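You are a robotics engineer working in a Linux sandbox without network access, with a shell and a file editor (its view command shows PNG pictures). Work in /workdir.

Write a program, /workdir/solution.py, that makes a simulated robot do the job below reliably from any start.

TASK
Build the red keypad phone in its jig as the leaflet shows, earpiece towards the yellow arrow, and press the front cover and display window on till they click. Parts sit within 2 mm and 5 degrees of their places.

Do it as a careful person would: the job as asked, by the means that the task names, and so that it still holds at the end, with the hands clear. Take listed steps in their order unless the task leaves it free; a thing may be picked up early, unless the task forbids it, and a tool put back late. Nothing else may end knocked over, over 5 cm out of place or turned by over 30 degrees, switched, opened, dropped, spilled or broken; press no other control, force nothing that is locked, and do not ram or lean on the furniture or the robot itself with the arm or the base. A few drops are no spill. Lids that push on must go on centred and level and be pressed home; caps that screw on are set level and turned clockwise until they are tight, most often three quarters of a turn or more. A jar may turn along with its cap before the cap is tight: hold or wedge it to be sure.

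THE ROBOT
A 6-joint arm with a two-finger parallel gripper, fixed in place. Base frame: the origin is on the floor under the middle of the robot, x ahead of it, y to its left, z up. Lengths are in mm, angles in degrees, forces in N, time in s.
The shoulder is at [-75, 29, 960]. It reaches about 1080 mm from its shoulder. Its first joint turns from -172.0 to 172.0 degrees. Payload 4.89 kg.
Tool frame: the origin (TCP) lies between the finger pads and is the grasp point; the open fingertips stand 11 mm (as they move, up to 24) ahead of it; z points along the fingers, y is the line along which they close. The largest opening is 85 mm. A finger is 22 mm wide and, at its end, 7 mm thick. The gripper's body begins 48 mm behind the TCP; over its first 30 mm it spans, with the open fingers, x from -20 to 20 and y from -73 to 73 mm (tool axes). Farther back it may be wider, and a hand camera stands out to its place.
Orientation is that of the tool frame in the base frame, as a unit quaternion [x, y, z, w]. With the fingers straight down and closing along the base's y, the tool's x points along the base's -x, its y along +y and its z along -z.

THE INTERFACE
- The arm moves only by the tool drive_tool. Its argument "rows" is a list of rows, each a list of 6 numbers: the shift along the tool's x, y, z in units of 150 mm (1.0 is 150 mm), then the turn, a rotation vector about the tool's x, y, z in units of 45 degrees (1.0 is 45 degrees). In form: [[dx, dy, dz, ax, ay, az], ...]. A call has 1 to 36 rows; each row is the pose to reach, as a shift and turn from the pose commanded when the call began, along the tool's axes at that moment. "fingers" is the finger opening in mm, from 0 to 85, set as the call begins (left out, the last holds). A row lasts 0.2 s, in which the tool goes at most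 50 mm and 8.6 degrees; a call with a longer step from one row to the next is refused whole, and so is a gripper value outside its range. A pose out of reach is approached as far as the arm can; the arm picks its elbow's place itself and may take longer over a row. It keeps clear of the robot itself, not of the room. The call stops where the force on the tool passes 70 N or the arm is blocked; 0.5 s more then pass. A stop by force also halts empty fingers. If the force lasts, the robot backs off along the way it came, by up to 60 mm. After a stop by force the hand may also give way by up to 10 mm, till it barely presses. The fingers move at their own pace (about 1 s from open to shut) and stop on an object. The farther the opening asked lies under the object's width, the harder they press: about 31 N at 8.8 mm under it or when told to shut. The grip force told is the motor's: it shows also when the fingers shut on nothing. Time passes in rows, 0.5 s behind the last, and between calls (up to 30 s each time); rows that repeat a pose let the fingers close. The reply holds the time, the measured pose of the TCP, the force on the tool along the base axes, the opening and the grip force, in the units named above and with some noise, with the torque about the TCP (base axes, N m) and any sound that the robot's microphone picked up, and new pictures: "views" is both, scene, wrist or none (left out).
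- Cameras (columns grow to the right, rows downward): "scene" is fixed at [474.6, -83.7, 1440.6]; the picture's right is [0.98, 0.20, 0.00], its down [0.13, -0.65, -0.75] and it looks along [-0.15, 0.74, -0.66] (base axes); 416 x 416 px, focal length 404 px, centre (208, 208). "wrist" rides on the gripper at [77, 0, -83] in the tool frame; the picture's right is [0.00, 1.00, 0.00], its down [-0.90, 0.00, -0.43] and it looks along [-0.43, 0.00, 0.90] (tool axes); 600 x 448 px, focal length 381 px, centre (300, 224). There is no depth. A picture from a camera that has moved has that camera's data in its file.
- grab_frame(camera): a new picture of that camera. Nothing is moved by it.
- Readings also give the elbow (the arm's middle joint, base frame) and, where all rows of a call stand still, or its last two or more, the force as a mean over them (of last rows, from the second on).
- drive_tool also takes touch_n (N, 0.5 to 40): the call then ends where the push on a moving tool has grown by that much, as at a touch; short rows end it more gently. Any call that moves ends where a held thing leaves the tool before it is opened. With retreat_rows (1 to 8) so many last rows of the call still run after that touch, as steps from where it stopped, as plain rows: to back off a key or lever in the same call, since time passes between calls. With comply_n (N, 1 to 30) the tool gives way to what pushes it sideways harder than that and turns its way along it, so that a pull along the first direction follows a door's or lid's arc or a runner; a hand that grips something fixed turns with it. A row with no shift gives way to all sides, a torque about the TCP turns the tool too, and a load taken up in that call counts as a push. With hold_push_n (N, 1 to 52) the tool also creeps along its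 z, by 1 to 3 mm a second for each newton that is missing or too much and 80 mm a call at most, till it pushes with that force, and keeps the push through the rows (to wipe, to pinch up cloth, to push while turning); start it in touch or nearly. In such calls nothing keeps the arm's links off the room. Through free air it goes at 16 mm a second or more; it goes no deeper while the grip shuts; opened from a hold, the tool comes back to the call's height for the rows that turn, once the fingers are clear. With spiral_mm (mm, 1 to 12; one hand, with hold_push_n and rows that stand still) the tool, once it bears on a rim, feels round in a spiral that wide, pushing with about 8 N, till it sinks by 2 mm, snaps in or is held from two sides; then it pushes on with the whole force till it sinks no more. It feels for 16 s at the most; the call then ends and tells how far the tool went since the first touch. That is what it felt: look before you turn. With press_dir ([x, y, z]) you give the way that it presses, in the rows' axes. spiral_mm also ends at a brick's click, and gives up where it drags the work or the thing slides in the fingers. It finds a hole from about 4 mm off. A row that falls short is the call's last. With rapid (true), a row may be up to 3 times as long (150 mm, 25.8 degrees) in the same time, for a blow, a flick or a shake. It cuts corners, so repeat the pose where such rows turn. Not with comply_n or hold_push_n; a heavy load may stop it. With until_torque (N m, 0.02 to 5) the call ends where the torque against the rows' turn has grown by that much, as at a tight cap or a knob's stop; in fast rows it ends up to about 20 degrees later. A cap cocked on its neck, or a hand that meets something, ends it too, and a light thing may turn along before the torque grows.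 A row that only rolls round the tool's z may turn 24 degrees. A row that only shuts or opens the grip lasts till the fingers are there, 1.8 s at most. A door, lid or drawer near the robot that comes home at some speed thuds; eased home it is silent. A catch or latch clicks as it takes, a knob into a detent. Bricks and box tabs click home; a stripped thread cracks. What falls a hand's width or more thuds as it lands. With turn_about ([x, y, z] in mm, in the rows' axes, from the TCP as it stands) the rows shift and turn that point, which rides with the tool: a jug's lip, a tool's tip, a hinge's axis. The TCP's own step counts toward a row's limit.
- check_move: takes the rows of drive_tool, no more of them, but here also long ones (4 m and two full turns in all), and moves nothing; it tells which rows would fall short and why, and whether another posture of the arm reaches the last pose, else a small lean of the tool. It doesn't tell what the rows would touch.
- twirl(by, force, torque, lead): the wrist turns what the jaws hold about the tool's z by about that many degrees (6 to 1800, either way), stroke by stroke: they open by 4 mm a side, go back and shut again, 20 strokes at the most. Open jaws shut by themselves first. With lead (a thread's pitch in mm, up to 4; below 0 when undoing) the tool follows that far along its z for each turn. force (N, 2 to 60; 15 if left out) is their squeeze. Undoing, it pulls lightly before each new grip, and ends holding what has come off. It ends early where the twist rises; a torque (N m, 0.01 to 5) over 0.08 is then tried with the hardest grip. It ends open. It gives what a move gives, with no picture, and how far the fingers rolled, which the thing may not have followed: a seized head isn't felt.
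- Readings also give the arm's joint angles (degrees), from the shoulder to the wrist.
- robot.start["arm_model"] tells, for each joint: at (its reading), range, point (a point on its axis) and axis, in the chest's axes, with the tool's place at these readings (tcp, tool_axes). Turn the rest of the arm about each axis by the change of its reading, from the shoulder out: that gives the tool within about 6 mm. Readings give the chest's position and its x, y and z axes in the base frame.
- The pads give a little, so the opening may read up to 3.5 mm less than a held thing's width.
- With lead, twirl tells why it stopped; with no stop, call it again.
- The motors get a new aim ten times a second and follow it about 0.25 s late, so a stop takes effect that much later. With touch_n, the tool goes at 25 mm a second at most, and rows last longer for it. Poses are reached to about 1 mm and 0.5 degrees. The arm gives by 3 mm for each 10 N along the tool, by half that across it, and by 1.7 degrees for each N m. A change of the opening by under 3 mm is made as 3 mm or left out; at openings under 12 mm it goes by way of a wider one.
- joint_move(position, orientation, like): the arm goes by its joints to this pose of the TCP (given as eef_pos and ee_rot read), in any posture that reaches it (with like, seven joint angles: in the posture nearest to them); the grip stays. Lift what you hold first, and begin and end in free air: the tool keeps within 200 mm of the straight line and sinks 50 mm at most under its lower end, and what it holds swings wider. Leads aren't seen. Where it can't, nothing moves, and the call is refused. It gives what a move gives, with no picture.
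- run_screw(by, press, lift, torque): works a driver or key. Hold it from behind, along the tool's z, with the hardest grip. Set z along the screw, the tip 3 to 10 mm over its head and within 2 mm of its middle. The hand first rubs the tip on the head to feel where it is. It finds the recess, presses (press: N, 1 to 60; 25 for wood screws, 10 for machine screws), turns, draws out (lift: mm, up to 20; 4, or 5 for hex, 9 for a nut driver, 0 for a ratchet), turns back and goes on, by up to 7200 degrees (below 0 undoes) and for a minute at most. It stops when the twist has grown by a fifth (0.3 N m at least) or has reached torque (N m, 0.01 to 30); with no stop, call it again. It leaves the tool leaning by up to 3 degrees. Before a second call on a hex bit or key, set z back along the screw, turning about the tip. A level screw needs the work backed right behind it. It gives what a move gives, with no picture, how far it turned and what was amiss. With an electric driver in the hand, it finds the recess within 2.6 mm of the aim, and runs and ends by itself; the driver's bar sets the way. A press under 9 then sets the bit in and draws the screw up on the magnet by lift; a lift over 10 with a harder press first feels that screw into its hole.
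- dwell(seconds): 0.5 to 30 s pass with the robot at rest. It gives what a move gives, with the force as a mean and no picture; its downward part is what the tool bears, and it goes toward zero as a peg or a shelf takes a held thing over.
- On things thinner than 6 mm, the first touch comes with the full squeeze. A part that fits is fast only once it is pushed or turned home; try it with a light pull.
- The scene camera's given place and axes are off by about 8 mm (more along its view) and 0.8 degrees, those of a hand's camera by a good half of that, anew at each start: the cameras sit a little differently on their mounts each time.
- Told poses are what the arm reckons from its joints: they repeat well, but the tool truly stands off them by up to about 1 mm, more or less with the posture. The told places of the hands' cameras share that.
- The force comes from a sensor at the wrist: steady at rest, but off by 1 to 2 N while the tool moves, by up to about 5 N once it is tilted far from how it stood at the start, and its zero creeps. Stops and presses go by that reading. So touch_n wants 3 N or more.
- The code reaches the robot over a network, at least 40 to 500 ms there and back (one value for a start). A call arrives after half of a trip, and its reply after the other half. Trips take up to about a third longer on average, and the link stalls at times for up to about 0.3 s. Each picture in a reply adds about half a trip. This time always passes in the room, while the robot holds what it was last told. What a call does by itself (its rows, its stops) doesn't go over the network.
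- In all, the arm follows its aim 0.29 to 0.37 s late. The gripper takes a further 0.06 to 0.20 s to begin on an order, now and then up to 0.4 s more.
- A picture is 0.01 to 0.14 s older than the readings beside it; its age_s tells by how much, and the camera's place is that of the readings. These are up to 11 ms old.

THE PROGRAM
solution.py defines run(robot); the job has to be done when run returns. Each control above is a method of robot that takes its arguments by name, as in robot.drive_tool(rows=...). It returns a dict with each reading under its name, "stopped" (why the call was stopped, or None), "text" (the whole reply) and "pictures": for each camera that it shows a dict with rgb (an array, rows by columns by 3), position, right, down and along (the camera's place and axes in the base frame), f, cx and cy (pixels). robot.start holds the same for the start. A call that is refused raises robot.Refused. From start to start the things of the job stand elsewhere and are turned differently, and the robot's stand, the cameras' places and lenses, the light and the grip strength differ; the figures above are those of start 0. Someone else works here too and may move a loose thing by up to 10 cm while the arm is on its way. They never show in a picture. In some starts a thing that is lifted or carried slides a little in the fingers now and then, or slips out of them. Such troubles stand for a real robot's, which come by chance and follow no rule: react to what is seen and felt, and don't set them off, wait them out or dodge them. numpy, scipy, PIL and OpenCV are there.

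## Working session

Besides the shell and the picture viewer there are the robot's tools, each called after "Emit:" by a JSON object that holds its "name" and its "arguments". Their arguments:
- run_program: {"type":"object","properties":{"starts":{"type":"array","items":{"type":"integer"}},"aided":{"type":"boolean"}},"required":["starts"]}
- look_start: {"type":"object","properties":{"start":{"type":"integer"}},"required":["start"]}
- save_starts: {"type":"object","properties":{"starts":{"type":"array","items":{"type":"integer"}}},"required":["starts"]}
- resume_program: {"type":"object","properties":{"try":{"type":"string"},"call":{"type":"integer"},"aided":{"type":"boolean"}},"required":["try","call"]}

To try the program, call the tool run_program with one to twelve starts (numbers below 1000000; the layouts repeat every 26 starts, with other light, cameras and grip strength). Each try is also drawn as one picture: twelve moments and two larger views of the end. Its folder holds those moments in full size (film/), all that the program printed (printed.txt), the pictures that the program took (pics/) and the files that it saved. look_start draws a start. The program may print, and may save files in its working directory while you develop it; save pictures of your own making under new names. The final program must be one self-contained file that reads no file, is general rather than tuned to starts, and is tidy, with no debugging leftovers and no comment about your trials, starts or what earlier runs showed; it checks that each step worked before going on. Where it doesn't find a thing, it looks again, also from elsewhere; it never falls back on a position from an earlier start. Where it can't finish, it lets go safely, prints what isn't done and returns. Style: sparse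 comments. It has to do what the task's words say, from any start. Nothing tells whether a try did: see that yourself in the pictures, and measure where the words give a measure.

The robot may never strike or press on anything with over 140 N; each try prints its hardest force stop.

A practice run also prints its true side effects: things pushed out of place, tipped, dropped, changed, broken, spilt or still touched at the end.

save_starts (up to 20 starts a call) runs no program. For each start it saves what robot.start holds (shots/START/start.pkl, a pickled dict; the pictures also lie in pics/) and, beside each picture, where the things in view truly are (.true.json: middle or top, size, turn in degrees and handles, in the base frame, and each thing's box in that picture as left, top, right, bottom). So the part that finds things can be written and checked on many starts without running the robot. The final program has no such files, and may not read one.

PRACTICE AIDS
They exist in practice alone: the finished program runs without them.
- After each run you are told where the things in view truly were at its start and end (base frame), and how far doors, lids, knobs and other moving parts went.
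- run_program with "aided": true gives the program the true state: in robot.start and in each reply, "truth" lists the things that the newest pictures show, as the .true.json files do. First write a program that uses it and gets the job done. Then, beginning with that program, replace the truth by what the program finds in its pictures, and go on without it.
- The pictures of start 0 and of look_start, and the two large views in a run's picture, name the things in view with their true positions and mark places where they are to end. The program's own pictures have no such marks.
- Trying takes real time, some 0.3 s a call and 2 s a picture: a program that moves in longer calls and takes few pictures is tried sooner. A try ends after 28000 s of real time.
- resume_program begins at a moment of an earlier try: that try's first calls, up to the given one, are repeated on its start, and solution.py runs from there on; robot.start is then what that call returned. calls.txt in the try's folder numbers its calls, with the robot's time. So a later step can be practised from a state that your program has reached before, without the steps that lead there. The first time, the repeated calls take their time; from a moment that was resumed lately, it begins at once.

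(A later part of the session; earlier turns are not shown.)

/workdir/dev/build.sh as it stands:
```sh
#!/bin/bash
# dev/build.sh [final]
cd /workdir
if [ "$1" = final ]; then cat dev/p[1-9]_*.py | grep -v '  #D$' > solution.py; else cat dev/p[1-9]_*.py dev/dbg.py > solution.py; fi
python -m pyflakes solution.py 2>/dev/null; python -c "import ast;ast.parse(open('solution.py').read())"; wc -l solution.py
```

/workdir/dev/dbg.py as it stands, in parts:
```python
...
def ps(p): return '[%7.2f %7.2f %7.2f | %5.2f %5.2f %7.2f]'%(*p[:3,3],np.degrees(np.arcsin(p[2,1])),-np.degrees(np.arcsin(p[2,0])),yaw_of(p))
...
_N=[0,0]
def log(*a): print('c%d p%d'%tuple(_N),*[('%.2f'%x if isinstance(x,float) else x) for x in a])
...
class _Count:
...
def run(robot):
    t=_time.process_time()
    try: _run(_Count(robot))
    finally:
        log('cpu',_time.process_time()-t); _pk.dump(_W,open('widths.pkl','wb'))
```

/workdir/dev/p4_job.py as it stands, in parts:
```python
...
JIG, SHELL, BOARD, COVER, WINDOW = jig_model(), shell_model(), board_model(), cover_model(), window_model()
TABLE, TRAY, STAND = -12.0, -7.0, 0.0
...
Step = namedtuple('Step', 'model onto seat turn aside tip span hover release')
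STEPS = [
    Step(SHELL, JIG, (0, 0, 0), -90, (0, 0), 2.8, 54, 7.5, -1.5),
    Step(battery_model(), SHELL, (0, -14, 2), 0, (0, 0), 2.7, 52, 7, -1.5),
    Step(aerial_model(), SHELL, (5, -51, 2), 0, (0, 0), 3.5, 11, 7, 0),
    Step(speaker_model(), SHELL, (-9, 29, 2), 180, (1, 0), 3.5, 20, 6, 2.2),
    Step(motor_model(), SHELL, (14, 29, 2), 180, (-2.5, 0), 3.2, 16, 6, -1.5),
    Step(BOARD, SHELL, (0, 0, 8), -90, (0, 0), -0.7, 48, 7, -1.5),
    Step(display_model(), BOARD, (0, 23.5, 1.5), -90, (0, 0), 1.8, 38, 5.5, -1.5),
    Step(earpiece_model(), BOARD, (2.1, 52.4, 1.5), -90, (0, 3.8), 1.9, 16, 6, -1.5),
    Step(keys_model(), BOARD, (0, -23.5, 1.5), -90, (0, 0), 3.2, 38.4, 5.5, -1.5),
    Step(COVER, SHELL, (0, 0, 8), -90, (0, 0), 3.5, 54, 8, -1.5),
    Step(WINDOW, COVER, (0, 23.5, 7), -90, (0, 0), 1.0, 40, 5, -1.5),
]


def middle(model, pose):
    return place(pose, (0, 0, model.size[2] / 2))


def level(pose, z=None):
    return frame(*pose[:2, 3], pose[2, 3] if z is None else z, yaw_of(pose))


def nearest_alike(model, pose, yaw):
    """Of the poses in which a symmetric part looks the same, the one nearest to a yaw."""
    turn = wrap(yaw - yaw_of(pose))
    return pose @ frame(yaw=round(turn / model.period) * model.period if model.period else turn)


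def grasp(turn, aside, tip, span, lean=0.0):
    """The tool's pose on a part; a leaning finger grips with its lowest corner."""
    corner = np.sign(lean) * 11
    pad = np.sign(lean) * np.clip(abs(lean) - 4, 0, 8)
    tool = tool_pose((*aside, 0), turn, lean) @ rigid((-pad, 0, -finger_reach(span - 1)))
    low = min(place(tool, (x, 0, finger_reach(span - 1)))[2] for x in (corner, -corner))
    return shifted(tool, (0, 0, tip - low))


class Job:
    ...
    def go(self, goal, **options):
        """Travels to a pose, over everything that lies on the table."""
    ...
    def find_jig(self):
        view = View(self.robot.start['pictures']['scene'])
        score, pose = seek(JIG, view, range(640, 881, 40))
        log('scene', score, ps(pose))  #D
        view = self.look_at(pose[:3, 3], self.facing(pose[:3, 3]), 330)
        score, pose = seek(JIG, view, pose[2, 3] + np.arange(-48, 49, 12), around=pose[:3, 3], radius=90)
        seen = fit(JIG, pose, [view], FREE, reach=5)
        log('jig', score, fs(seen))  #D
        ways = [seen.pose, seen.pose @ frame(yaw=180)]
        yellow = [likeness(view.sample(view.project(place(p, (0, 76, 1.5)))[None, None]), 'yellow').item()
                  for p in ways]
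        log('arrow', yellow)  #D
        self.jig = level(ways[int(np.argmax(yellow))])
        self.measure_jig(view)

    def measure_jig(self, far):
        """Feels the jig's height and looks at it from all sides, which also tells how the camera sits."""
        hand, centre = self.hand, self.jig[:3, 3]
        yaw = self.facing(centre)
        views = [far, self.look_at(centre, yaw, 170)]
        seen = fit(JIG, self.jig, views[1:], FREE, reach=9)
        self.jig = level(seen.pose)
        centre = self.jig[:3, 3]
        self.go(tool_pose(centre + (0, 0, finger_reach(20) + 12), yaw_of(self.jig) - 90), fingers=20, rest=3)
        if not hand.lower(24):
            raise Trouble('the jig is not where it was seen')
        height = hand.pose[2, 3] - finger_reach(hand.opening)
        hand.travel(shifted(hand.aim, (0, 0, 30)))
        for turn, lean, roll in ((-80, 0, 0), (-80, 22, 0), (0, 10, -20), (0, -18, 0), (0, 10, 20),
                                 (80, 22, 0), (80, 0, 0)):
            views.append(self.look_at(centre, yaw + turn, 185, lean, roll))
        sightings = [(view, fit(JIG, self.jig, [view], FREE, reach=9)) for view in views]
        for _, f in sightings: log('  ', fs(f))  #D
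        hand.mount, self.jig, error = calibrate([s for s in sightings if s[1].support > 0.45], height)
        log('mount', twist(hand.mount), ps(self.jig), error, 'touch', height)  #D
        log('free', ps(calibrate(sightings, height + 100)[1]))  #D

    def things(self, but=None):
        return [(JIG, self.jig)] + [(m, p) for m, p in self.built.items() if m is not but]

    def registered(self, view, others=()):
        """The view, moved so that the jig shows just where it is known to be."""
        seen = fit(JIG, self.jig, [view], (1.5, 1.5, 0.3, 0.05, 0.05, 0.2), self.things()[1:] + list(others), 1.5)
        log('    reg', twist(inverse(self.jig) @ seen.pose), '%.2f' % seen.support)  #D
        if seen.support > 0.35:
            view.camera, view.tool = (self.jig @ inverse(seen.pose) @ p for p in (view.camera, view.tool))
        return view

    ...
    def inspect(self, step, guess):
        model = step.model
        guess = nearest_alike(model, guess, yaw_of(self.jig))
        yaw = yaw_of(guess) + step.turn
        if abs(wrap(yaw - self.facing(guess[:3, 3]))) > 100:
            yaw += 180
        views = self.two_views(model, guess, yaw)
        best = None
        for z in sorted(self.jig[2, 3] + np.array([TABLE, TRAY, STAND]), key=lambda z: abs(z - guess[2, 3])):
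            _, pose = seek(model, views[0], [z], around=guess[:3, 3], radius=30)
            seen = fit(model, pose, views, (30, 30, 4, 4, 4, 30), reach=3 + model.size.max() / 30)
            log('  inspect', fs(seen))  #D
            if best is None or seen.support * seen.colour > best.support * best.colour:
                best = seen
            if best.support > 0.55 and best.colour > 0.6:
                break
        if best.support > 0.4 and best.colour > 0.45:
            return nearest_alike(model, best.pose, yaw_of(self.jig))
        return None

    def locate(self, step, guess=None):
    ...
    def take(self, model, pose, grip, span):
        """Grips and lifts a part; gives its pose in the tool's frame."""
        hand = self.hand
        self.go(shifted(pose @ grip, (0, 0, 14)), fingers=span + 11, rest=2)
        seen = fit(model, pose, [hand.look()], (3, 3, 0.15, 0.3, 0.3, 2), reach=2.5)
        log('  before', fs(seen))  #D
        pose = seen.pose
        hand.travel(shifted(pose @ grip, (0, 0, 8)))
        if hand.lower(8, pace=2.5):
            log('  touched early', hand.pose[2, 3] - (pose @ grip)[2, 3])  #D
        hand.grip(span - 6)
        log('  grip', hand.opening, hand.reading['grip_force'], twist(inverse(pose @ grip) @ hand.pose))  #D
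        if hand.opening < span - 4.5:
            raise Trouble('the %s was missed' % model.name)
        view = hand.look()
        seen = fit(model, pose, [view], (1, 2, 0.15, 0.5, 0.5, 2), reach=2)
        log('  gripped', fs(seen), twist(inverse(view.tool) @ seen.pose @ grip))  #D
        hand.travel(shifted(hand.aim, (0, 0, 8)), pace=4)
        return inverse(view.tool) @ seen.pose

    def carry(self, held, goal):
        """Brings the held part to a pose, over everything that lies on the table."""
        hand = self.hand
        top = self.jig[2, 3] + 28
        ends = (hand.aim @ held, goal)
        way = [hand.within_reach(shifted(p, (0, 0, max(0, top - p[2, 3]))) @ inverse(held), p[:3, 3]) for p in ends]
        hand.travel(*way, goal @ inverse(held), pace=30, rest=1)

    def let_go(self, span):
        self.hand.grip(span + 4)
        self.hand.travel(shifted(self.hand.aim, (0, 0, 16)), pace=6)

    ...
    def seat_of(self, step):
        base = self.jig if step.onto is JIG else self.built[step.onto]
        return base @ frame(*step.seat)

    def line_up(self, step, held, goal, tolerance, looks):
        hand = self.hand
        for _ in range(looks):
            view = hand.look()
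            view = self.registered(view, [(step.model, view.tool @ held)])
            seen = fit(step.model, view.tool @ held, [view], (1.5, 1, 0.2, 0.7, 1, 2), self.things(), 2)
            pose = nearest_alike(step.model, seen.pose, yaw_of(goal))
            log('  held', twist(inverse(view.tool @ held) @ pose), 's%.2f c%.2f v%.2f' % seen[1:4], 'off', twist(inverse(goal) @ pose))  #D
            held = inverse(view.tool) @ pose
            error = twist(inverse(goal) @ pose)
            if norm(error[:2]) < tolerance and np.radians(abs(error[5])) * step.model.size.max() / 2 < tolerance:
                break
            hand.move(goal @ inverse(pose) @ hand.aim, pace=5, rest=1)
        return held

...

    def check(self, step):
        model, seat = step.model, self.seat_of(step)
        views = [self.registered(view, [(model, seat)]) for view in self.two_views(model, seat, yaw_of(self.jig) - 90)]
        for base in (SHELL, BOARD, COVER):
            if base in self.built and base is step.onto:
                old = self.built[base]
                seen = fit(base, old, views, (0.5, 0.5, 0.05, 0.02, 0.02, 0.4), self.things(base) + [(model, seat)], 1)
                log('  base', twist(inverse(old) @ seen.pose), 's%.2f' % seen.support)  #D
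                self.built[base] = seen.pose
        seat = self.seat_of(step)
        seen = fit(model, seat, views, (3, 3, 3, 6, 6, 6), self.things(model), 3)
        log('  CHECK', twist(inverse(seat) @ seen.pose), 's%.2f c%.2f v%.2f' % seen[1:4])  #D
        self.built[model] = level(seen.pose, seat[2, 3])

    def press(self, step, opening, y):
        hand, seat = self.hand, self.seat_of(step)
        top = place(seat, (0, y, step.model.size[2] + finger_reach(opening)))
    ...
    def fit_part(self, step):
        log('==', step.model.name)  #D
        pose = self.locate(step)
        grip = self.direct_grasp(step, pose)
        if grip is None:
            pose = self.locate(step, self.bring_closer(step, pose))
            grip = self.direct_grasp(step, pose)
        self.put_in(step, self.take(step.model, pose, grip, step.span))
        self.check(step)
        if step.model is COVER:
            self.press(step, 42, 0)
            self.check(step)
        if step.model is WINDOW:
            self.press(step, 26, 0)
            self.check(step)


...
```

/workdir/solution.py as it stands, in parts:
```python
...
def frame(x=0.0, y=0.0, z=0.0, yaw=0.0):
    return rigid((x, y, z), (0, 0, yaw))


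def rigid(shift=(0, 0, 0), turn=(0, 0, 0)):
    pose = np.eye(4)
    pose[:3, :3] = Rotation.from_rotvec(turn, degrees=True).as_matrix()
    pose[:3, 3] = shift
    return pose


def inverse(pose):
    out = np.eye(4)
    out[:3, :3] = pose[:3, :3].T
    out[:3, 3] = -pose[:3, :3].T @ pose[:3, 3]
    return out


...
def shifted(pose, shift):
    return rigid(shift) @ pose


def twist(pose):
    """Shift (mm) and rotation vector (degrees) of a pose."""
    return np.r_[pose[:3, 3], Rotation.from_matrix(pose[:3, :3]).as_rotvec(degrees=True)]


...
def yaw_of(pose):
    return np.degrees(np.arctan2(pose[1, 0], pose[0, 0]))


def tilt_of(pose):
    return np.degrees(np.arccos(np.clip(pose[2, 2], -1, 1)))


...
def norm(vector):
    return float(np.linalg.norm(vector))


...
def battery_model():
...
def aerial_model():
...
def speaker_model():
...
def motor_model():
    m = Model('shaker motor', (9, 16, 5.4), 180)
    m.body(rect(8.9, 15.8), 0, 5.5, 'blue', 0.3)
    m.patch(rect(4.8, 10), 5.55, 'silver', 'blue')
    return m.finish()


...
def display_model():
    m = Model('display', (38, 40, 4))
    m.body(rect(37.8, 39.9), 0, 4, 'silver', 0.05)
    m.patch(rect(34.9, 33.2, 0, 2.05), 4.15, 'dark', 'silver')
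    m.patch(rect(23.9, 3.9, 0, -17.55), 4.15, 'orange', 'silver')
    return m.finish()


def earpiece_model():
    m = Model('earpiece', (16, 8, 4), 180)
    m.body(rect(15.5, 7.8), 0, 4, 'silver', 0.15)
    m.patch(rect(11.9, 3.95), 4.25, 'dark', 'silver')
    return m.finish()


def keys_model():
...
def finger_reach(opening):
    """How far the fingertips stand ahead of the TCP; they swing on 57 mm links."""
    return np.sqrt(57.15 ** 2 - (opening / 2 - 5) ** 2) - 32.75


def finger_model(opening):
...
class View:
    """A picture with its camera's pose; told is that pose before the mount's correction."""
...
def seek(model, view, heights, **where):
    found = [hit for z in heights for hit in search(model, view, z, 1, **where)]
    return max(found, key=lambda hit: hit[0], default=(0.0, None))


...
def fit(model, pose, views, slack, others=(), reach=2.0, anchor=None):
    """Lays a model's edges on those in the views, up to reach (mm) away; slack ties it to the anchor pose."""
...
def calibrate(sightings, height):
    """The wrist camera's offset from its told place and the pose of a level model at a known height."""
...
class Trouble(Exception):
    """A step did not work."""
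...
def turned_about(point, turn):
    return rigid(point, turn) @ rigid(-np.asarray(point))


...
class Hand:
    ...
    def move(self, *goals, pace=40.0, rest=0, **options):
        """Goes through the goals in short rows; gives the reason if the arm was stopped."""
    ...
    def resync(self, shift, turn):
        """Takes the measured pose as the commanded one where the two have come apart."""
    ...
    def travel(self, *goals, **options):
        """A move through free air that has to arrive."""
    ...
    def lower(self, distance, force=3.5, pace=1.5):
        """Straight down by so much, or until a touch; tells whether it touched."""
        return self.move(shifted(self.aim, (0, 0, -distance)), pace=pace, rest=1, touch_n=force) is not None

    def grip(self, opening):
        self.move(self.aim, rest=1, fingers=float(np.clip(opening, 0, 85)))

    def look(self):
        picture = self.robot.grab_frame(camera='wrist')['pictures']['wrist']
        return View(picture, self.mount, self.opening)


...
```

```bash
cd /workdir
python - <<'EOF'
s=open('dev/p4_job.py').read()
a=s.index("STEPS = [");b=s.index("def middle(")
s=s[:a]+'''STEPS = [
    Step(SHELL, JIG, (0, 0, 0), -90, (0, 0), 2.8, 54, 7, -1.5),
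    Step(battery_model(), SHELL, (0, -14, 2), 0, (0, 0), 2.1, 52, 5, -1.5),
    Step(aerial_model(), SHELL, (5, -51, 2), 0, (0, 0), 2.4, 11, 6, 0),
    Step(speaker_model(), SHELL, (-9, 29, 2), 180, (1, 0), 2.4, 20, 5.5, 3.3),
    Step(motor_model(), SHELL, (14, 29, 2), 180, (-2.5, 0), 2.3, 16, 6, -1.5),
    Step(BOARD, SHELL, (0, 0, 8), -90, (0, 0), -1.5, 48, 7, -1.5),
    Step(display_model(), BOARD, (0, 23.5, 1.5), -90, (0, 0), 0.7, 38, 5, -1.5),
    Step(earpiece_model(), BOARD, (2.1, 52.4, 1.5), -90, (0, 3.8), 0.9, 16, 5.5, -1.5),
    Step(keys_model(), BOARD, (0, -23.5, 1.5), -90, (0, 0), 3.2, 38.8, 5, -1.5),
    Step(COVER, SHELL, (0, 0, 8), -90, (0, 0), 3.5, 54, 8, -1.5),
    Step(WINDOW, COVER, (0, 23.5, 7), -90, (0, 0), 0.1, 40, 4.5, -1.5),
]


'''+s[b:]
s=s.replace("finger_reach(span - 1)","finger_reach(span)")
s=s.replace("        log('free', ps(calibrate(sightings, height + 100)[1]))  #D\n","")
s=s.replace("""        score, pose = seek(JIG, view, range(640, 881, 40))
""","""        score, pose = seek(JIG, view, (680, 760, 840))
""")
s=s.replace("""        if best.support > 0.4 and best.colour > 0.45:
            return nearest_alike(model, best.pose, yaw_of(self.jig))
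        return None
""","""        if best.support < 0.4 or best.colour < 0.45:
            return None
        pose = best.pose
        z = min(self.jig[2, 3] + np.array([TABLE, TRAY, STAND]), key=lambda z: abs(z - pose[2, 3]))
        if abs(z - pose[2, 3]) < 1.2 and np.radians(tilt_of(pose)) * model.size[:2].min() < 1.2:
            flat = level(pose, 0.6 * z + 0.4 * pose[2, 3])
            pose = fit(model, flat, views, (3, 3, 0.02, 0.05, 0.05, 3), reach=1).pose
        return nearest_alike(model, pose, yaw_of(self.jig))
""")
a=s.index("        hand.travel(shifted(pose @ grip, (0, 0, 8)))");b=s.index("        view = hand.look()\n        seen = fit(model, pose, [view], (1, 2")
s=s[:a]+'''        goal = pose @ grip
        hand.travel(shifted(goal, (0, 0, 8)))
        touched = hand.lower(hand.pose[2, 3] - goal[2, 3], pace=2.5)
        for _ in range(0 if touched else 4):
            high = hand.pose[2, 3] - goal[2, 3]
            if -0.85 < high < 0.3:
                break
            hand.move(shifted(hand.aim, (0, 0, -0.6 * np.sign(high))), rest=1)
        hand.grip(span - 2.8)
        log('  grip', touched, hand.opening, hand.reading['grip_force'], 'high', hand.pose[2, 3] - goal[2, 3])  #D
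        if hand.reading['grip_force'] < 4.5:
            raise Trouble('the %s was missed' % model.name)
'''+s[b:]
s=s.replace("(3, 3, 0.15, 0.3, 0.3, 2), reach=2.5","(3, 3, 0.05, 0.2, 0.2, 2), reach=2.5").replace("(1, 2, 0.15, 0.5, 0.5, 2), reach=2","(1, 2, 0.05, 0.3, 0.3, 2), reach=2")
a=s.index("    def line_up(");b=s.index("    def check(")
s=s[:a]+'''    def in_hand(self, step, held):
        """Where the held part is, as seen beside the jig, and its pose in the tool's frame."""
        view = self.hand.look()
        view = self.registered(view, [(step.model, view.tool @ held)])
        seen = fit(step.model, view.tool @ held, [view], (1.5, 1, 0.1, 0.4, 0.5, 2), self.things(), 2)
        pose = nearest_alike(step.model, seen.pose, yaw_of(self.seat_of(step)))
        log('  held', twist(inverse(view.tool @ held) @ pose), 's%.2f c%.2f v%.2f' % seen[1:4], 'off', twist(inverse(self.seat_of(step)) @ pose))  #D
        return pose, inverse(view.tool) @ pose

    def line_up(self, step, held, goal):
        """The arm moves in steps of about a millimetre, so a small part is swung the last bit of the way."""
        hand = self.hand
        size = step.model.size.max()
        for attempt in range(7):
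            pose, held = self.in_hand(step, held)
            error = twist(inverse(pose) @ goal)
            miss = np.hypot(norm(error[:2]), np.radians(error[5]) * size / 4)
            if miss < (0.2 if size < 60 else 0.4) + 0.06 * attempt and abs(error[2]) < 1.5:
                break
            if size < 60 and norm(error[:2]) < 0.8 and tilt_of(pose) < 1.2 and abs(error[2]) < 1.5:
                x, y = np.degrees((goal - pose)[:2, 3] / (hand.aim[2, 3] - pose[2, 3]))
                hand.move(turned_about(hand.aim[:3, 3], (y, -x, error[5])) @ hand.aim, rest=1)
            else:
                share = 1.0 if norm(error[:3]) > 1.5 else 0.7
                hand.move(pose @ rigid(share * error[:3], share * error[3:]) @ inverse(pose) @ hand.aim, pace=5, rest=1)
        return held

    def put_in(self, step, held):
        hand, seat = self.hand, self.seat_of(step)
        self.carry(held, shifted(seat, (0, 0, step.hover + 7)))
        held = self.line_up(step, held, shifted(seat, (0, 0, step.hover)))
        touched = hand.lower((hand.pose @ held)[2, 3] - seat[2, 3] - step.release, 7 if step.span > 53 else 3.5, 1)
        log('  down', touched, twist(inverse(seat) @ hand.pose @ held), hand.reading['ft_force'])  #D
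        self.in_hand(step, held)  #D
        self.let_go(step.span)

    def pat(self, step, pose):
        """How far above its seated height a part feels."""
        hand = self.hand
        top = self.seat_of(step) @ grasp(step.turn, step.aside, 2 if step.model is SHELL else step.model.size[2], 0)
        self.go(shifted(top, np.r_[pose[:2, 3] - self.seat_of(step)[:2, 3], 9]), fingers=0, rest=3)
        hand.lower(12, pace=1)
        rise = hand.pose[2, 3] - top[2, 3]
        log('  PAT', rise)  #D
        hand.travel(shifted(hand.aim, (0, 0, 12)))
        return rise

'''+s[b:]
s=s.replace("""        self.built[model] = level(seen.pose, seat[2, 3])
""","""        self.built[model] = level(seen.pose, seat[2, 3])
        if model.size[2] < 7 and model is not WINDOW or model is SHELL:
            self.pat(step, seen.pose)
""")
s=s.replace("        log('==', step.model.name)  #D\n","        log('==', step.model.name); dump(self, step)  #D\n")
open('dev/p4_job.py','w').write(s)
s=open('dev/dbg.py').read()
s+='''
def dump(job,step):
    if job.robot.start['time_s']>0: return
    _pk.dump(dict(call=_N[0],mount=job.hand.mount,jig=job.jig,built={m.name:p for m,p in job.built.items()},aim=job.hand.aim,
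        survey=[{k:(v.astype(np.uint8) if k=='rgb' else v) for k,v in x.__dict__.items() if k!='fingers'} for x in job.survey],
        arm=job.robot.start['arm_model'],chest=job.robot.start['chest position'],reading={k:v for k,v in job.hand.reading.items() if k!='pictures'}),
        open('state%d.pkl'%[s.model.name for s in STEPS].index(step.model.name),'wb'))
def restore(robot,path):
    st=_pk.load(open(path,'rb'));robot=_Count(robot)
    robot.start={**st['reading'],**robot.start,'arm_model':st['arm'],'chest position':st['chest']}
    job=Job(robot);job.hand.mount=st['mount'];job.jig=st['jig'];job.hand.aim=st['aim'];job.hand.resync(1.5,.6)
    names={s.model.name:s.model for s in STEPS};job.built={names[k]:p for k,p in st['built'].items()}
    for d in st['survey']:
        v=View.__new__(View);v.__dict__.update(d);v.rgb=v.rgb.astype(np.float32);v.fingers=[finger_model(85)];job.survey.append(v)
    return job
'''
open('dev/dbg.py','w').write(s)
EOF
cat > dev/resume.sh <<'EOF'
#!/bin/bash
# dev/resume.sh runs/NNN_startS STEP [exp.py defining go(job,k)]
cd /workdir
cat dev/p[1-9]_*.py dev/dbg.py > solution.py
if [ -n "$3" ]; then cat $3 >> solution.py; else printf 'def go(job,k):\n    for step in STEPS[k:]: job.fit_part(step)\n' >> solution.py; fi
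printf "def run(robot):\n    go(restore(robot,'/workdir/$1/state$2.pkl'),$2)\n" >> solution.py
python -c "import pickle;print('call',pickle.load(open('$1/state$2.pkl','rb'))['call'])"
EOF
chmod +x dev/resume.sh; dev/build.sh
```

```text
1097 solution.py
```

Emit:
{"name": "run_program", "arguments": {"starts": [0,1]}}

```text
start 0: the program crashed; ended at 644 s after 329 calls; force stops 0; side effects: none; picture: runs/012_start0/film.png
truly, at the start (base frame, mm): red back shell middle [310.0, 631.0, 751.0], turned 174.0 degrees; small white battery middle [214.0, 782.0, 755.0], turned -42.0 degrees; round loudspeaker middle [634.0, 424.0, 755.0], turned -47.0 degrees; orange aerial block middle [164.0, 727.0, 755.0], turned -42.0 degrees; blue shaker motor middle [598.0, 390.0, 755.0], turned -47.0 degrees; long green circuit board middle [241.0, 703.0, 754.0], turned -42.0 degrees; small display middle [559.0, 447.0, 754.0], turned -47.0 degrees; silver earpiece middle [140.0, 701.0, 754.0], turned -42.0 degrees; rubber key mat middle [619.0, 503.0, 756.0], turned -47.0 degrees; red front cover middle [534.0, 532.0, 749.0], turned -47.0 degrees; display window middle [681.0, 462.0, 754.0], turned -47.0 degrees; left phone parts board middle [247.0, 699.0, 746.0], turned -42.0 degrees
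truly, at the end (base frame, mm): red back shell middle [467.0, 665.0, 758.0], turned -45.0 degrees; long green circuit board middle [466.0, 665.0, 762.0], turned -45.0 degrees; small display middle [483.0, 682.0, 764.0], turned -46.0 degrees; rubber key mat middle [450.0, 649.0, 766.0], turned -45.0 degrees; red front cover middle [467.0, 665.0, 764.0], turned -44.0 degrees; display window middle [682.0, 462.0, 754.0], turned -47.0 degrees; keypad phone leaflet middle [622.0, 815.0, 873.0], turned -49.0 degrees; right phone parts board middle [587.0, 482.0, 746.0], turned -47.0 degrees; left phone parts board middle [247.0, 699.0, 746.0], turned -42.0 degrees
.03  0.01 -0.02] 0.68
c308 p110   held [ 0.02  0.   -0.02  0.06  0.05 -0.03] s0.64 c0.73 v0.93 off [-0.32  0.76 14.69  0.06  0.18  0.04]
c310 p111     reg [ 0.15 -0.2  -0.25  0.05  0.01 -0.03] 0.71
c310 p111   held [-0.    0.01 -0.    0.06 -0.13 -0.  ] s0.64 c0.73 v0.93 off [0.2  0.27 7.85 0.1  0.06 0.04]
c311 p111   down False [0.11 0.25 1.1  0.16 0.02 0.02] [0.3, -0.1, 3.2]
c312 p112     reg [ 0.08 -0.08  0.08  0.06  0.01 -0.02] 0.69
c312 p112   held [-0.02  0.02 -0.03 -0.07  0.04  0.02] s0.60 c0.74 v0.93 off [0.13 0.47 1.04 0.06 0.04 0.06]
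c318 p114     reg [-0.18 -0.35  0.28  0.04  0.02  0.02] 0.76
c318 p114     reg [-0.09  0.1   0.2   0.05 -0.02  0.02] 0.75
c318 p114   base [-0.07  0.41 -0.   -0.   -0.   -0.14] s0.58
c318 p114   CHECK [ 0.28 -0.04  1.08 -0.04 -0.05  0.1 ] s0.67 c0.74 v1.00
c320 p114   stop: stopped in row 10: the force on the tool changed by as much  [ 466.00  665.10  790.90 | -0.04  0.11 -135.33] [0.4, -0.1, 1.3]
c320 p114   press from 1.25
c321 p114   press 1.05 [-0.1, -0.1, 4.4] []
c322 p114   press 0.75 [-0.1, -0.6, 8.0] []
c323 p114   press 1.05 [-1.1, 0.0, 11.4] []
c324 p114   press 0.85 [0.0, -1.7, 15.3] []
c325 p114   press 0.55 [-0.8, -1.0, 18.6] []
c326 p114    SOUND ['heard: snap']
c326 p114   press -0.15 [-3.5, -4.6, 21.5] ['heard: snap']
c327 p114   press -0.35 [-4.5, -5.7, 25.3] []
c328 p114   press -0.45 [-4.8, -6.0, 27.3] []
c329 p114   stop: stopped in row 6: the held thing left the tool; the commande [ 466.80  665.40  802.60 |  0.11  0.04 -134.97] [0.0, 0.3, -0.2]
c329 p114 cpu 111.81
Traceback (most recent call last):
  File "solution.py", line 1080, in run
    try: _run(_Count(robot))
         ~~~~^^^^^^^^^^^^^^^
  File "solution.py", line 1056, in run
    job.fit_part(step)
    ~~~~~~~~~~~~^^^^^^
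  File "solution.py", line 1045, in fit_part
    self.press(step, 42, 0)
    ~~~~~~~~~~^^^^^^^^^^^^^
  File "solution.py", line 1033, in press
    hand.travel(tool_pose(top + (0, 0, 15), yaw_of(seat) - 90), pace=6)
    ~~~~~~~~~~~^^^^^^^^^^^^^^^^^^^^^^^^^^^^^^^^^^^^^^^^^^^^^^^^^^^^^^^^
  File "solution.py", line 675, in travel
    raise Trouble('the arm was stopped: ' + stopped)
<run_path>.Trouble: the arm was stopped: stopped in row 6: the held thing left the tool; the commanded pose is now the measured one

start 1: the program crashed; ended at 306 s after 182 calls; force stops 0; side effects: none; picture: runs/012_start1/film.png
truly, at the start (base frame, mm): red back shell middle [433.0, 786.0, 751.0], turned -48.0 degrees; small white battery middle [368.0, 944.0, 755.0], turned -59.0 degrees; round loudspeaker middle [673.0, 503.0, 755.0], turned -59.0 degrees; orange aerial block middle [303.0, 905.0, 755.0], turned -59.0 degrees; blue shaker motor middle [630.0, 477.0, 755.0], turned -59.0 degrees; long green circuit board middle [371.0, 860.0, 754.0], turned -59.0 degrees; small display middle [604.0, 541.0, 754.0], turned -59.0 degrees; silver earpiece middle [273.0, 887.0, 754.0], turned -59.0 degrees; rubber key mat middle [675.0, 583.0, 756.0], turned -59.0 degrees; red front cover middle [598.0, 629.0, 749.0], turned -59.0 degrees; display window middle [727.0, 529.0, 754.0], turned -59.0 degrees; right phone parts board middle [639.0, 570.0, 746.0], turned -59.0 degrees
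truly, at the end (base frame, mm): red back shell middle [537.0, 736.0, 758.0], turned -45.0 degrees; small white battery middle [527.0, 726.0, 757.0], turned -44.0 degrees; round loudspeaker middle [551.0, 763.0, 757.0], turned -56.0 degrees; orange aerial block middle [505.0, 696.0, 757.0], turned -45.0 degrees; blue shaker motor middle [577.0, 724.0, 755.0], turned -168.0 degrees; long green circuit board middle [371.0, 860.0, 754.0], turned -59.0 degrees; small display middle [604.0, 541.0, 754.0], turned -59.0 degrees; silver earpiece middle [273.0, 887.0, 754.0], turned -59.0 degrees; rubber key mat middle [675.0, 583.0, 756.0], turned -59.0 degrees; red front cover middle [598.0, 629.0, 749.0], turned -59.0 degrees; display window middle [727.0, 529.0, 754.0], turned -59.0 degrees; right phone parts board middle [639.0, 570.0, 746.0], turned -59.0 degrees; keypad phone leaflet middle [763.0, 810.0, 873.0], turned -46.0 degrees; left phone parts board middle [375.0, 854.0, 746.0], turned -59.0 degrees; blue pump cap middle [282.0, 987.0, 753.0], turned -45.0 degrees; green swab tube middle [221.0, 960.0, 777.0], turned -45.0 degrees
56     reg [-0.13  0.03 -0.3   0.   -0.    0.01] 0.64
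c160 p56   held [-0.01  0.    0.03 -0.07 -0.2  -0.  ] s0.62 c0.72 v1.00 off [ 0.14  0.22  3.43 -0.42 -0.56 -0.  ]
c166 p58     reg [-0.36  0.05 -0.04 -0.02 -0.01 -0.04] 0.73
c166 p58     reg [-0.03  0.23 -0.23 -0.01 -0.01  0.  ] 0.75
c166 p58   base [ 0.1  -0.14  0.06  0.01  0.   -0.01] s0.62
c166 p58   CHECK [ 0.03  0.08  0.33 -0.02  0.08 -0.  ] s0.83 c0.98 v1.00
c168 p58   stop: stopped in row 14: the force on the tool changed by as much  [ 552.90  761.70  784.30 |  0.04  0.11  135.23] [0.1, -0.1, 1.1]
c168 p58   PAT -0.27
c169 p58 == shaker motor
c169 p58   hits [(0.55, [248.0, -117.0, 0.0]), (0.32, [-293.0, -79.0, 0.0]), (0.31, [214.0, -27.0, 0.0]), (0.27, [-263.0, 29.0, -0.0]), (0.25, [-19.0, 74.0, -0.0])]
c173 p60   inspect [ 631.05  476.58  751.88 | -0.90  1.42  120.94] s0.67 c0.75 v1.00
c175 p61   before [ 630.45  476.89  752.58 |  0.00 -0.01  -59.20] s0.66 c0.82 v1.00
c179 p61   grip False 16.00 17.00 high -0.50
c180 p62   gripped [ 631.17  476.74  752.59 |  0.01 -0.09  -60.12] s0.59 c0.70 v0.75 [-0.04 -0.   -0.33 -0.17 -0.1   0.5 ]
c182 p62   resync [-0.05  0.47  0.25 -0.1  -0.25  2.1 ]
c182 p62   stop: stopped in row 11: the held thing left the tool; the command [ 575.80  708.70  807.10 | -0.06  0.15  133.59] [0.4, -0.4, 0.4]
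c182 p62 cpu 51.64
Traceback (most recent call last):
  File "solution.py", line 1080, in run
    try: _run(_Count(robot))
         ~~~~^^^^^^^^^^^^^^^
  File "solution.py", line 1056, in run
    job.fit_part(step)
    ~~~~~~~~~~~~^^^^^^
  File "solution.py", line 1042, in fit_part
    self.put_in(step, self.take(step.model, pose, grip, step.span))
    ~~~~~~~~~~~^^^^^^^^^^^^^^^^^^^^^^^^^^^^^^^^^^^^^^^^^^^^^^^^^^^^
  File "solution.py", line 988, in put_in
    self.carry(held, shifted(seat, (0, 0, step.hover + 7)))
    ~~~~~~~~~~^^^^^^^^^^^^^^^^^^^^^^^^^^^^^^^^^^^^^^^^^^^^^
  File "solution.py", line 925, in carry
    hand.travel(*way, goal @ inverse(held), pace=30, rest=1)
    ~~~~~~~~~~~^^^^^^^^^^^^^^^^^^^^^^^^^^^^^^^^^^^^^^^^^^^^^
  File "solution.py", line 675, in travel
    raise Trouble('the arm was stopped: ' + stopped)
<run_path>.Trouble: the arm was stopped: stopped in row 11: the held thing left the tool; the commanded pose is now the measured one
```

```bash
cd /workdir; grep -v -E " reg | base |hits|^c21 |Traceback|File|\^\^" runs/012_start0/printed.txt | cut -c1-170 | sed -e 's/stopped in row \([0-9]*\): the force on the tool changed by as much */T/' 
```

```text
c0 p0 scene 0.58 [ 455.99  648.82  760.00 |  0.00 -0.00  -44.09]
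c2 p1 jig 0.79 [ 469.74  668.65  749.37 |  0.45  0.54  -45.39] s0.76 c0.92 v0.82
c2 p1 arrow [0.9973242282867432, 0.009330135770142078]
c6 p2   stop: T[ 470.30  667.80  775.10 |  0.00 -0.00 -135.23] [-0.6, 0.3, 0.7]
c31 p14   inspect [ 309.98  630.45  743.82 | -0.04 -0.18  173.53] s0.61 c0.80 v0.99
c34 p15   before [ 309.59  630.36  743.91 |  0.12 -0.11  173.54] s0.67 c0.84 v0.99
c37 p15   grip False 53.90 17.30 high 0.29
c38 p16   gripped [ 309.90  630.40  744.00 |  0.16 -0.04  173.41] s0.62 c0.82 v0.95 [-0.04 -0.04  0.5   0.1  -0.09  0.01]
c42 p17   held [-0.04 -0.06  0.12 -0.06 -0.12 -0.01] s0.61 c0.62 v0.95 off [-0.17  0.2  14.05 -0.22 -0.1   0.08]
c44 p18   held [ 0.   -0.02  0.05 -0.04  0.03 -0.  ] s0.62 c0.62 v0.95 off [-0.21  0.15  7.27 -0.28 -0.08  0.11]
c45 p18   down False [ 0.64 -0.23 -0.11 -0.02 -0.11  0.09] [-0.4, -0.3, 2.9]
c46 p19   held [-0.    0.01  0.04  0.07  0.03  0.  ] s0.63 c0.64 v0.95 off [ 0.49  0.05  0.01 -0.08 -0.13  0.07]
c52 p21   CHECK [ 0.52  0.09 -0.13 -0.25 -0.03  0.03] s0.67 c0.71 v0.99
c54 p21   stop: T[ 467.10  664.30  776.80 | -0.12 -0.30 -135.23] [0.3, 0.2, 1.0]
c54 p21   PAT -0.27
c55 p21 == battery
c59 p23   inspect [ 213.96  781.93  750.71 | -0.05 -0.08  -42.70] s0.66 c0.95 v1.00
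c61 p24   before [ 214.10  781.70  750.79 | -0.03 -0.10  -42.82] s0.75 c0.94 v1.00
c64 p24   grip False 51.90 17.70 high 0.11
c65 p25   gripped [ 213.81  781.95  750.78 | -0.07  0.03  -43.12] s0.76 c0.82 v0.85 [-0.33  0.01  0.46 -0.15 -0.15  0.08]
c68 p26   held [ 0.03 -0.01 -0.02 -0.12  0.1   0.01] s0.76 c0.84 v0.85 off [ 0.23 -0.28 11.49 -0.21  0.09 -0.17]
c70 p27   held [-0.1  -0.01  0.01 -0.01  0.36  0.06] s0.76 c0.82 v0.85 off [-0.81  0.5   5.69  0.09  0.25  0.33]
c72 p28   held [-0.02 -0.    0.    0.07  0.12 -0.01] s0.76 c0.84 v0.85 off [ 0.03 -0.14  4.53  0.16  0.36 -0.2 ]
c73 p28   stop: Ta [ 456.70  653.80  776.80 | -0.24 -0.27  -45.28] [0.8, -0.2, 1.1]
c73 p28   down True [ 0.08 -0.42  0.93  0.03  0.44 -0.14] [0.8, -0.2, 1.1]
c74 p29   held [-0.02  0.01 -0.02 -0.02 -0.1   0.06] s0.75 c0.79 v0.85 off [ 0.12 -0.18  0.85  0.09  0.28 -0.14]
c80 p31   CHECK [ 0.28  0.07  0.13 -0.49  0.31 -0.4 ] s0.74 c0.95 v1.00
c82 p31   stop: T[ 456.50  654.30  782.00 |  0.26  0.02  -45.28] [0.2, 0.2, 0.1]
c82 p31   PAT -0.39
c83 p31 == aerial block
c87 p33   inspect [ 163.12  726.52  750.34 |  1.58 -0.18  137.44] s0.65 c0.75 v1.00
c89 p34   before [ 163.47  726.63  750.67 | -0.01 -0.03  -42.56] s0.67 c0.65 v1.00
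c92 p34   grip False 11.20 17.40 high -0.27
c93 p35   gripped [ 163.45  726.56  750.67 | -0.02  0.10  -43.20] s0.59 c0.15 v0.76 [ 0.38 -0.   -0.23  0.08  0.01  0.36]
c96 p36   held [-0.05  0.01  0.03  0.01  0.47 -0.02] s0.58 c0.33 v0.76 off [-0.95  0.15 13.39  0.    0.69 -0.2 ]
c98 p37   held [ 0.01 -0.01  0.02  0.01  0.24  0.1 ] s0.59 c0.28 v0.76 off [ 0.52 -0.38  5.91  0.11  0.03 -0.16]
c100 p38   held [0.   0.01 0.02 0.   0.1  0.02] s0.58 c0.26 v0.76 off [ 0.33 -0.17  5.38  0.89  1.4   0.4 ]
c102 p39   held [ 0.01 -0.01  0.01  0.01  0.06 -0.02] s0.59 c0.25 v0.76 off [-0.44  0.67  5.88  0.31  0.51 -0.11]
c104 p40   held [ 0.01 -0.01  0.01  0.01 -0.01 -0.03] s0.60 c0.32 v0.76 off [-0.07 -0.22  6.03 -1.1  -0.48 -0.12]
c105 p40   stop: Ta [ 433.60  625.40  783.20 |  1.33 -1.29  -44.91] [0.1, -0.4, 1.2]
c105 p40   down True [ 0.31 -0.26  3.92 -1.16 -0.45 -0.04] [0.1, -0.4, 1.2]
c106 p41   held [0.01 0.02 0.01 0.01 0.02 0.08] s0.58 c0.27 v0.76 off [ 0.14 -0.15  3.99 -1.13 -0.45 -0.13]
c112 p43   CHECK [-0.18  0.48  0.14  3.49 -0.06 -0.81] s0.74 c0.57 v1.00
c114 p43   stop: T[ 433.60  625.80  782.00 |  0.21 -0.09  -45.18] [0.0, 0.1, 0.7]
c114 p43   PAT -0.39
c115 p43 == loudspeaker
c120 p45   inspect [ 633.68  423.99  750.73 | -0.95  0.06   -0.00] s0.77 c0.96 v1.00
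c122 p46   before [ 633.82  424.20  750.83 | -0.01 -0.05  -45.20] s0.75 c0.93 v1.00
c125 p46   grip False 19.60 17.70 high 0.29
c126 p47   gripped [ 633.27  423.78  750.84 |  0.02 -0.13  -45.20] s0.70 c0.74 v1.00 [-0.04 -0.23  0.33 -0.28 -0.17 -0.12]
c129 p48   held [ 0.05  0.    0.02 -0.03 -0.35  0.03] s0.68 c0.72 v1.00 off [ 0.09  0.14 12.74  0.16 -0.22  0.  ]
c131 p49   held [ 0.01 -0.02  0.03 -0.07 -0.26  0.01] s0.65 c0.73 v1.00 off [ 0.01  0.06  5.92 -0.32 -0.19 -0.  ]
c132 p49   down False [-0.24  0.12  2.68 -0.3  -0.14  0.1 ] [-0.3, 0.0, 0.0]
c133 p50   held [ 0.03  0.01  0.02 -0.05 -0.23  0.01] s0.66 c0.74 v1.00 off [ 0.05  0.09  2.88 -0.37 -0.43 -0.  ]
c139 p52   CHECK [-0.25  0.17  0.29 -0.29  0.07 -0.  ] s0.83 c0.99 v1.00
c141 p52   stop: T[ 481.00  690.50  782.20 | -0.21  0.09  134.87] [0.0, -0.1, 1.1]
c141 p52   PAT -0.18
c142 p52 == shaker motor
c146 p54   inspect [ 597.20  390.14  751.16 | -0.43  0.25  132.94] s0.67 c0.72 v1.00
c148 p55   before [ 597.08  390.18  751.00 | -0.00 -0.01  -46.80] s0.69 c0.82 v1.00
c151 p55   grip False 16.10 17.90 high 0.28
c152 p56   gripped [ 596.55  389.53  750.99 |  0.02 -0.02  -48.40] s0.55 c0.58 v0.81 [-0.14 -0.12  0.53 -0.1  -0.06  1.25]
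c155 p57   held [-0.04  0.02 -0.01 -0.02 -0.06 -0.28] s0.49 c0.31 v0.81 off [-0.52 -0.36 12.18 -0.18 -0.   -0.3 ]
c157 p58   held [ 0.15 -0.01  0.   -0.01 -0.26 -0.24] s0.56 c0.43 v0.81 off [ 0.7  -0.17  6.55 -0.21 -0.25 -0.54]
c159 p59   held [ 0.06  0.    0.   -0.02 -0.29 -0.05] s0.56 c0.35 v0.81 off [ 0.41  0.06  6.59  0.62  0.72 -0.07]
c161 p60   held [-0.01 -0.    0.   -0.02 -0.28  0.07] s0.56 c0.30 v0.81 off [-0.06  0.05  6.43  0.36  1.63  0.47]
c162 p60   stop: T[ 495.00  676.40  780.40 |  0.44 -2.63  137.09] [-0.1, 0.4, 0.7]
c162 p60   down True [-0.78  0.06  0.35  0.43  1.69  0.51] [-0.1, 0.4, 0.7]
c163 p61   held [-0.01 -0.    0.   -0.02 -0.18 -0.06] s0.58 c0.27 v0.81 off [-0.6   0.26  0.2   0.3   1.46  0.41]
c169 p63   CHECK [ 0.03 -0.01 -0.07 -0.25 -0.66  0.92] s0.77 c0.79 v1.00
c171 p63   stop: T[ 494.40  676.70  782.00 |  0.06 -0.15  135.33] [0.2, 0.0, 0.7]
c171 p63   PAT -0.39
c172 p63 == circuit board
c176 p65   inspect [ 241.23  703.07  750.41 |  0.10 -0.02  -42.66] s0.66 c0.76 v0.99
c178 p66   before [ 240.85  703.10  750.67 | -0.20  0.04  -42.66] s0.68 c0.71 v0.99
c179 p66   resync [ 0.47 -0.29  0.22 -0.12 -0.4  -0.3 ]
c183 p66   grip False 48.00 17.30 high -0.41
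c184 p67   gripped [ 241.09  703.14  750.71 | -0.08 -0.22  -42.69] s0.66 c0.66 v0.94 [-0.33  0.04 -0.5   0.28 -0.4  -0.26]
c187 p68   held [-0.03 -0.07  0.1  -0.07 -0.    0.03] s0.66 c0.53 v0.94 off [ 0.68  0.35 13.51 -0.23 -0.15  0.15]
c189 p69   held [ 0.04 -0.02  0.04 -0.03 -0.15 -0.06] s0.66 c0.59 v0.94 off [ 0.07 -0.43  7.5  -0.32 -0.3  -0.41]
c191 p70   held [-0.02  0.01 -0.01  0.01  0.07  0.02] s0.64 c0.58 v0.94 off [-0.03 -0.39  7.47 -0.02  0.19  0.11]
c192 p70   stop: Ta [ 465.20  664.00  780.60 |  0.49 -0.29 -135.08] [0.0, 0.4, 1.1]
c192 p70   down True [-0.23 -0.3   2.74  0.07  0.14  0.09] [0.0, 0.4, 1.1]
c193 p71   held [-0.01 -0.01  0.02  0.04  0.05 -0.01] s0.66 c0.56 v0.94 off [-0.1  -0.17  2.67  0.03  0.22  0.09]
c199 p73   CHECK [-0.47 -0.39  0.14  0.32 -0.25 -0.07] s0.66 c0.73 v0.99
c200 p73   resync [ 0.62 -0.06  0.12  0.09  0.61  0.22]
c202 p73   stop: T[ 465.90  665.20  787.00 |  0.06  0.15 -134.72] [0.1, -0.1, 0.9]
c202 p73   PAT -0.02
c203 p73 == display
c204 p73   resync [-0.65 -0.64  0.67  0.02 -0.36 -0.46]
c208 p75   inspect [ 558.14  446.51  750.76 | -0.10  0.33  -47.03] s0.67 c0.73 v1.00
c210 p76   before [ 558.08  446.60  750.84 |  0.02  0.05  -47.12] s0.77 c0.45 v1.00
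c213 p76   grip False 38.10 17.70 high -0.10
c214 p77   gripped [ 558.26  446.86  750.86 |  0.04  0.17  -47.35] s0.74 c0.74 v0.85 [-0.57 -0.   -0.    0.02 -0.18 -0.05]
c216 p77   resync [-1.01 -0.24 -0.11 -0.38 -0.1   0.46]
c218 p78   held [ 0.01 -0.05  0.08 -0.15  0.14  0.01] s0.70 c0.81 v0.85 off [-0.22  0.16 12.47 -0.4   0.07  0.04]
c220 p79   held [-0.   -0.08  0.08  0.01 -0.1   0.09] s0.70 c0.83 v0.85 off [ 0.58 -0.69  4.34  0.03 -0.31  0.13]
c222 p80   held [-0.   -0.04  0.06 -0.04 -0.04 -0.04] s0.69 c0.83 v0.85 off [-0.24 -0.21  5.46  0.   -0.34  0.1 ]
c224 p81   held [-0.01 -0.04  0.05 -0.03  0.02  0.03] s0.70 c0.81 v0.85 off [-0.2  -0.11  5.54  0.39 -0.61  0.13]
c225 p81   stop: Ta [ 482.00  681.10  786.00 | -0.54  0.40 -135.08] [0.2, -0.2, 1.0]
c225 p81   down True [ 0.26  0.53  2.58  0.38 -0.54  0.15] [0.2, -0.2, 1.0]
c226 p82   held [-0.   -0.02  0.04 -0.02 -0.02 -0.03] s0.71 c0.82 v0.85 off [ 0.33  0.6   2.68  0.34 -0.6   0.1 ]
c232 p84   CHECK [-0.03 -0.07  0.17 -0.14  0.23 -0.51] s0.76 c0.52 v1.00
c234 p84   stop: T[ 481.50  681.30  788.80 | -0.32 -0.13 -134.61] [-0.2, 0.3, 0.8]
c234 p84   PAT 0.19
c235 p84 == earpiece
c236 p84   resync [ 0.91 -0.33  1.47  0.62  0.03  0.04]
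c240 p86   inspect [ 140.01  700.87  750.38 |  0.14  0.18  137.39] s0.68 c0.98 v1.00
c242 p87   before [ 139.90  700.49  750.68 |  0.01  0.00  -42.67] s0.64 c0.98 v1.00
c245 p87   grip False 16.10 17.50 high -0.10
c246 p88   gripped [ 139.23  700.62  750.68 |  0.03  0.00  -43.04] s0.69 c0.98 v0.91 [ 0.18 -0.05 -0.38  0.27 -0.16  0.58]
c248 p88   resync [-1.07  0.7   2.27 -0.39 -0.07 -0.18]
c250 p89   held [-0.03 -0.05 -0.    0.01  0.04 -1.01] s0.65 c0.96 v0.91 off [ 0.13  0.15 12.34 -0.24 -0.01 -0.77]
c252 p90   held [ 0.    0.12 -0.    0.13 -0.07  1.28] s0.73 c0.92 v0.91 off [-0.15 -0.24  5.49 -0.09 -0.1   1.02]
c254 p91   held [-0.01  0.02 -0.    0.14 -0.02  0.19] s0.73 c0.96 v0.91 off [-0.08 -0.17  6.15  0.73 -0.58  0.32]
c255 p91   stop: Ta [ 505.90  703.40  786.90 | -0.24  0.27 -134.61] [-0.2, 0.1, 0.2]
c255 p91   down True [-0.41  0.21  1.59  0.72 -0.56  0.24] [-0.2, 0.1, 0.2]
c256 p92   held [ 0.   -0.03 -0.01  0.07  0.01 -0.33] s0.69 c0.96 v0.91 off [-0.17  0.02  1.99  0.82 -0.58 -0.  ]
c262 p94   CHECK [-0.42 -0.03  0.16  0.37 -0.75  0.46] s0.77 c0.98 v1.00
c264 p94   stop: T[ 506.40  703.30  788.40 | -0.02 -0.26 -134.82] [0.0, 0.1, 0.5]
c264 p94   PAT -0.32
c265 p94 == key mat
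c269 p96   inspect [ 618.60  503.42  750.92 | -0.74 -0.14  -47.13] s0.53 c0.95 v0.90
c269 p96   inspect [ 618.60  503.42  750.91 | -0.74 -0.14  -47.13] s0.53 c0.95 v0.90
c269 p96   inspect [ 625.68  507.65  737.02 |  7.58  1.17  -45.75] s0.41 c0.78 v0.92
c271 p97   before [ 618.65  502.98  750.89 | -0.32  0.10  -47.13] s0.58 c0.89 v0.95
c274 p97   grip False 38.70 6.90 high -0.45
c275 p98   gripped [ 618.37  503.58  750.87 | -0.44 -0.12  -46.91] s0.57 c0.87 v0.81 [ 0.93  0.55 -0.32  0.31 -0.23  0.13]
c276 p98   resync [-0.96  0.13  0.39 -0.05  0.36 -0.45]
c278 p98   resync [-1.03 -0.11  0.09 -0.44  0.06  0.58]
c280 p99   held [ 0.54  0.03 -0.01  0.18  0.45  0.36] s0.60 c0.87 v0.83 off [-0.06  0.56 12.26  0.23  0.11  0.27]
c282 p100   held [ 0.01  0.   -0.02 -0.04  0.11  0.06] s0.59 c0.88 v0.83 off [ 0.9  -0.22  5.26 -0.04 -0.21  0.26]
c284 p101   held [ 0.07  0.02 -0.03 -0.   -0.17 -0.13] s0.59 c0.88 v0.83 off [ 0.12  0.37  5.24 -0.05 -0.36  0.16]
c286 p102   held [-0.05  0.03 -0.02  0.15  0.15  0.1 ] s0.58 c0.88 v0.83 off [-0.25 -0.06  4.92 -0.76  0.35 -0.21]
c287 p102   stop: Ta [ 449.40  648.20  785.90 |  0.12 -1.19 -135.44] [0.2, 0.3, -0.1]
c287 p102   down True [ 0.33 -0.58 -0.15 -0.67  0.35 -0.19] [0.2, 0.3, -0.1]
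c288 p103   held [ 0.08  0.09  0.03  0.74 -0.26 -0.18] s0.55 c0.88 v0.81 off [ 0.43 -0.2   0.1   0.    0.1  -0.4 ]
c290 p103   resync [-0.08 -0.09 -0.11  0.51 -0.11 -0.02]
c295 p105   CHECK [ 0.13  0.36  0.48  0.53 -0.85 -0.55] s0.53 c0.93 v0.90
c295 p105 == front cover
c299 p107   inspect [ 533.18  531.47  743.83 | -0.00  0.20  -47.06] s0.62 c0.76 v1.00
c301 p108   before [ 533.47  531.54  743.86 | -0.06  0.02  -47.07] s0.64 c0.74 v1.00
c304 p108   grip False 53.90 17.50 high 0.04
c305 p109   gripped [ 533.45  531.45  743.85 | -0.10  0.10  -47.06] s0.62 c0.74 v0.93 [ 0.54 -0.05  0.14 -0.09  0.01  0.14]
c308 p110   held [ 0.02  0.   -0.02  0.06  0.05 -0.03] s0.64 c0.73 v0.93 off [-0.32  0.76 14.69  0.06  0.18  0.04]
c310 p111   held [-0.    0.01 -0.    0.06 -0.13 -0.  ] s0.64 c0.73 v0.93 off [0.2  0.27 7.85 0.1  0.06 0.04]
c311 p111   down False [0.11 0.25 1.1  0.16 0.02 0.02] [0.3, -0.1, 3.2]
c312 p112   held [-0.02  0.02 -0.03 -0.07  0.04  0.02] s0.60 c0.74 v0.93 off [0.13 0.47 1.04 0.06 0.04 0.06]
c318 p114   CHECK [ 0.28 -0.04  1.08 -0.04 -0.05  0.1 ] s0.67 c0.74 v1.00
c320 p114   stop: T[ 466.00  665.10  790.90 | -0.04  0.11 -135.33] [0.4, -0.1, 1.3]
c320 p114   press from 1.25
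c321 p114   press 1.05 [-0.1, -0.1, 4.4] []
c322 p114   press 0.75 [-0.1, -0.6, 8.0] []
c323 p114   press 1.05 [-1.1, 0.0, 11.4] []
c324 p114   press 0.85 [0.0, -1.7, 15.3] []
c325 p114   press 0.55 [-0.8, -1.0, 18.6] []
c326 p114    SOUND ['heard: snap']
c326 p114   press -0.15 [-3.5, -4.6, 21.5] ['heard: snap']
c327 p114   press -0.35 [-4.5, -5.7, 25.3] []
c328 p114   press -0.45 [-4.8, -6.0, 27.3] []
c329 p114   stop: stopped in row 6: the held thing left the tool; the commande [ 466.80  665.40  802.60 |  0.11  0.04 -134.97] [0.0, 0.3, -0.2]
c329 p114 cpu 111.81
    try: _run(_Count(robot))
    job.fit_part(step)
    self.press(step, 42, 0)
    hand.travel(tool_pose(top + (0, 0, 15), yaw_of(seat) - 90), pace=6)
    raise Trouble('the arm was stopped: ' + stopped)
<run_path>.Trouble: the arm was stopped: stopped in row 6: the held thing left the tool; the commanded pose is now the measured one
```

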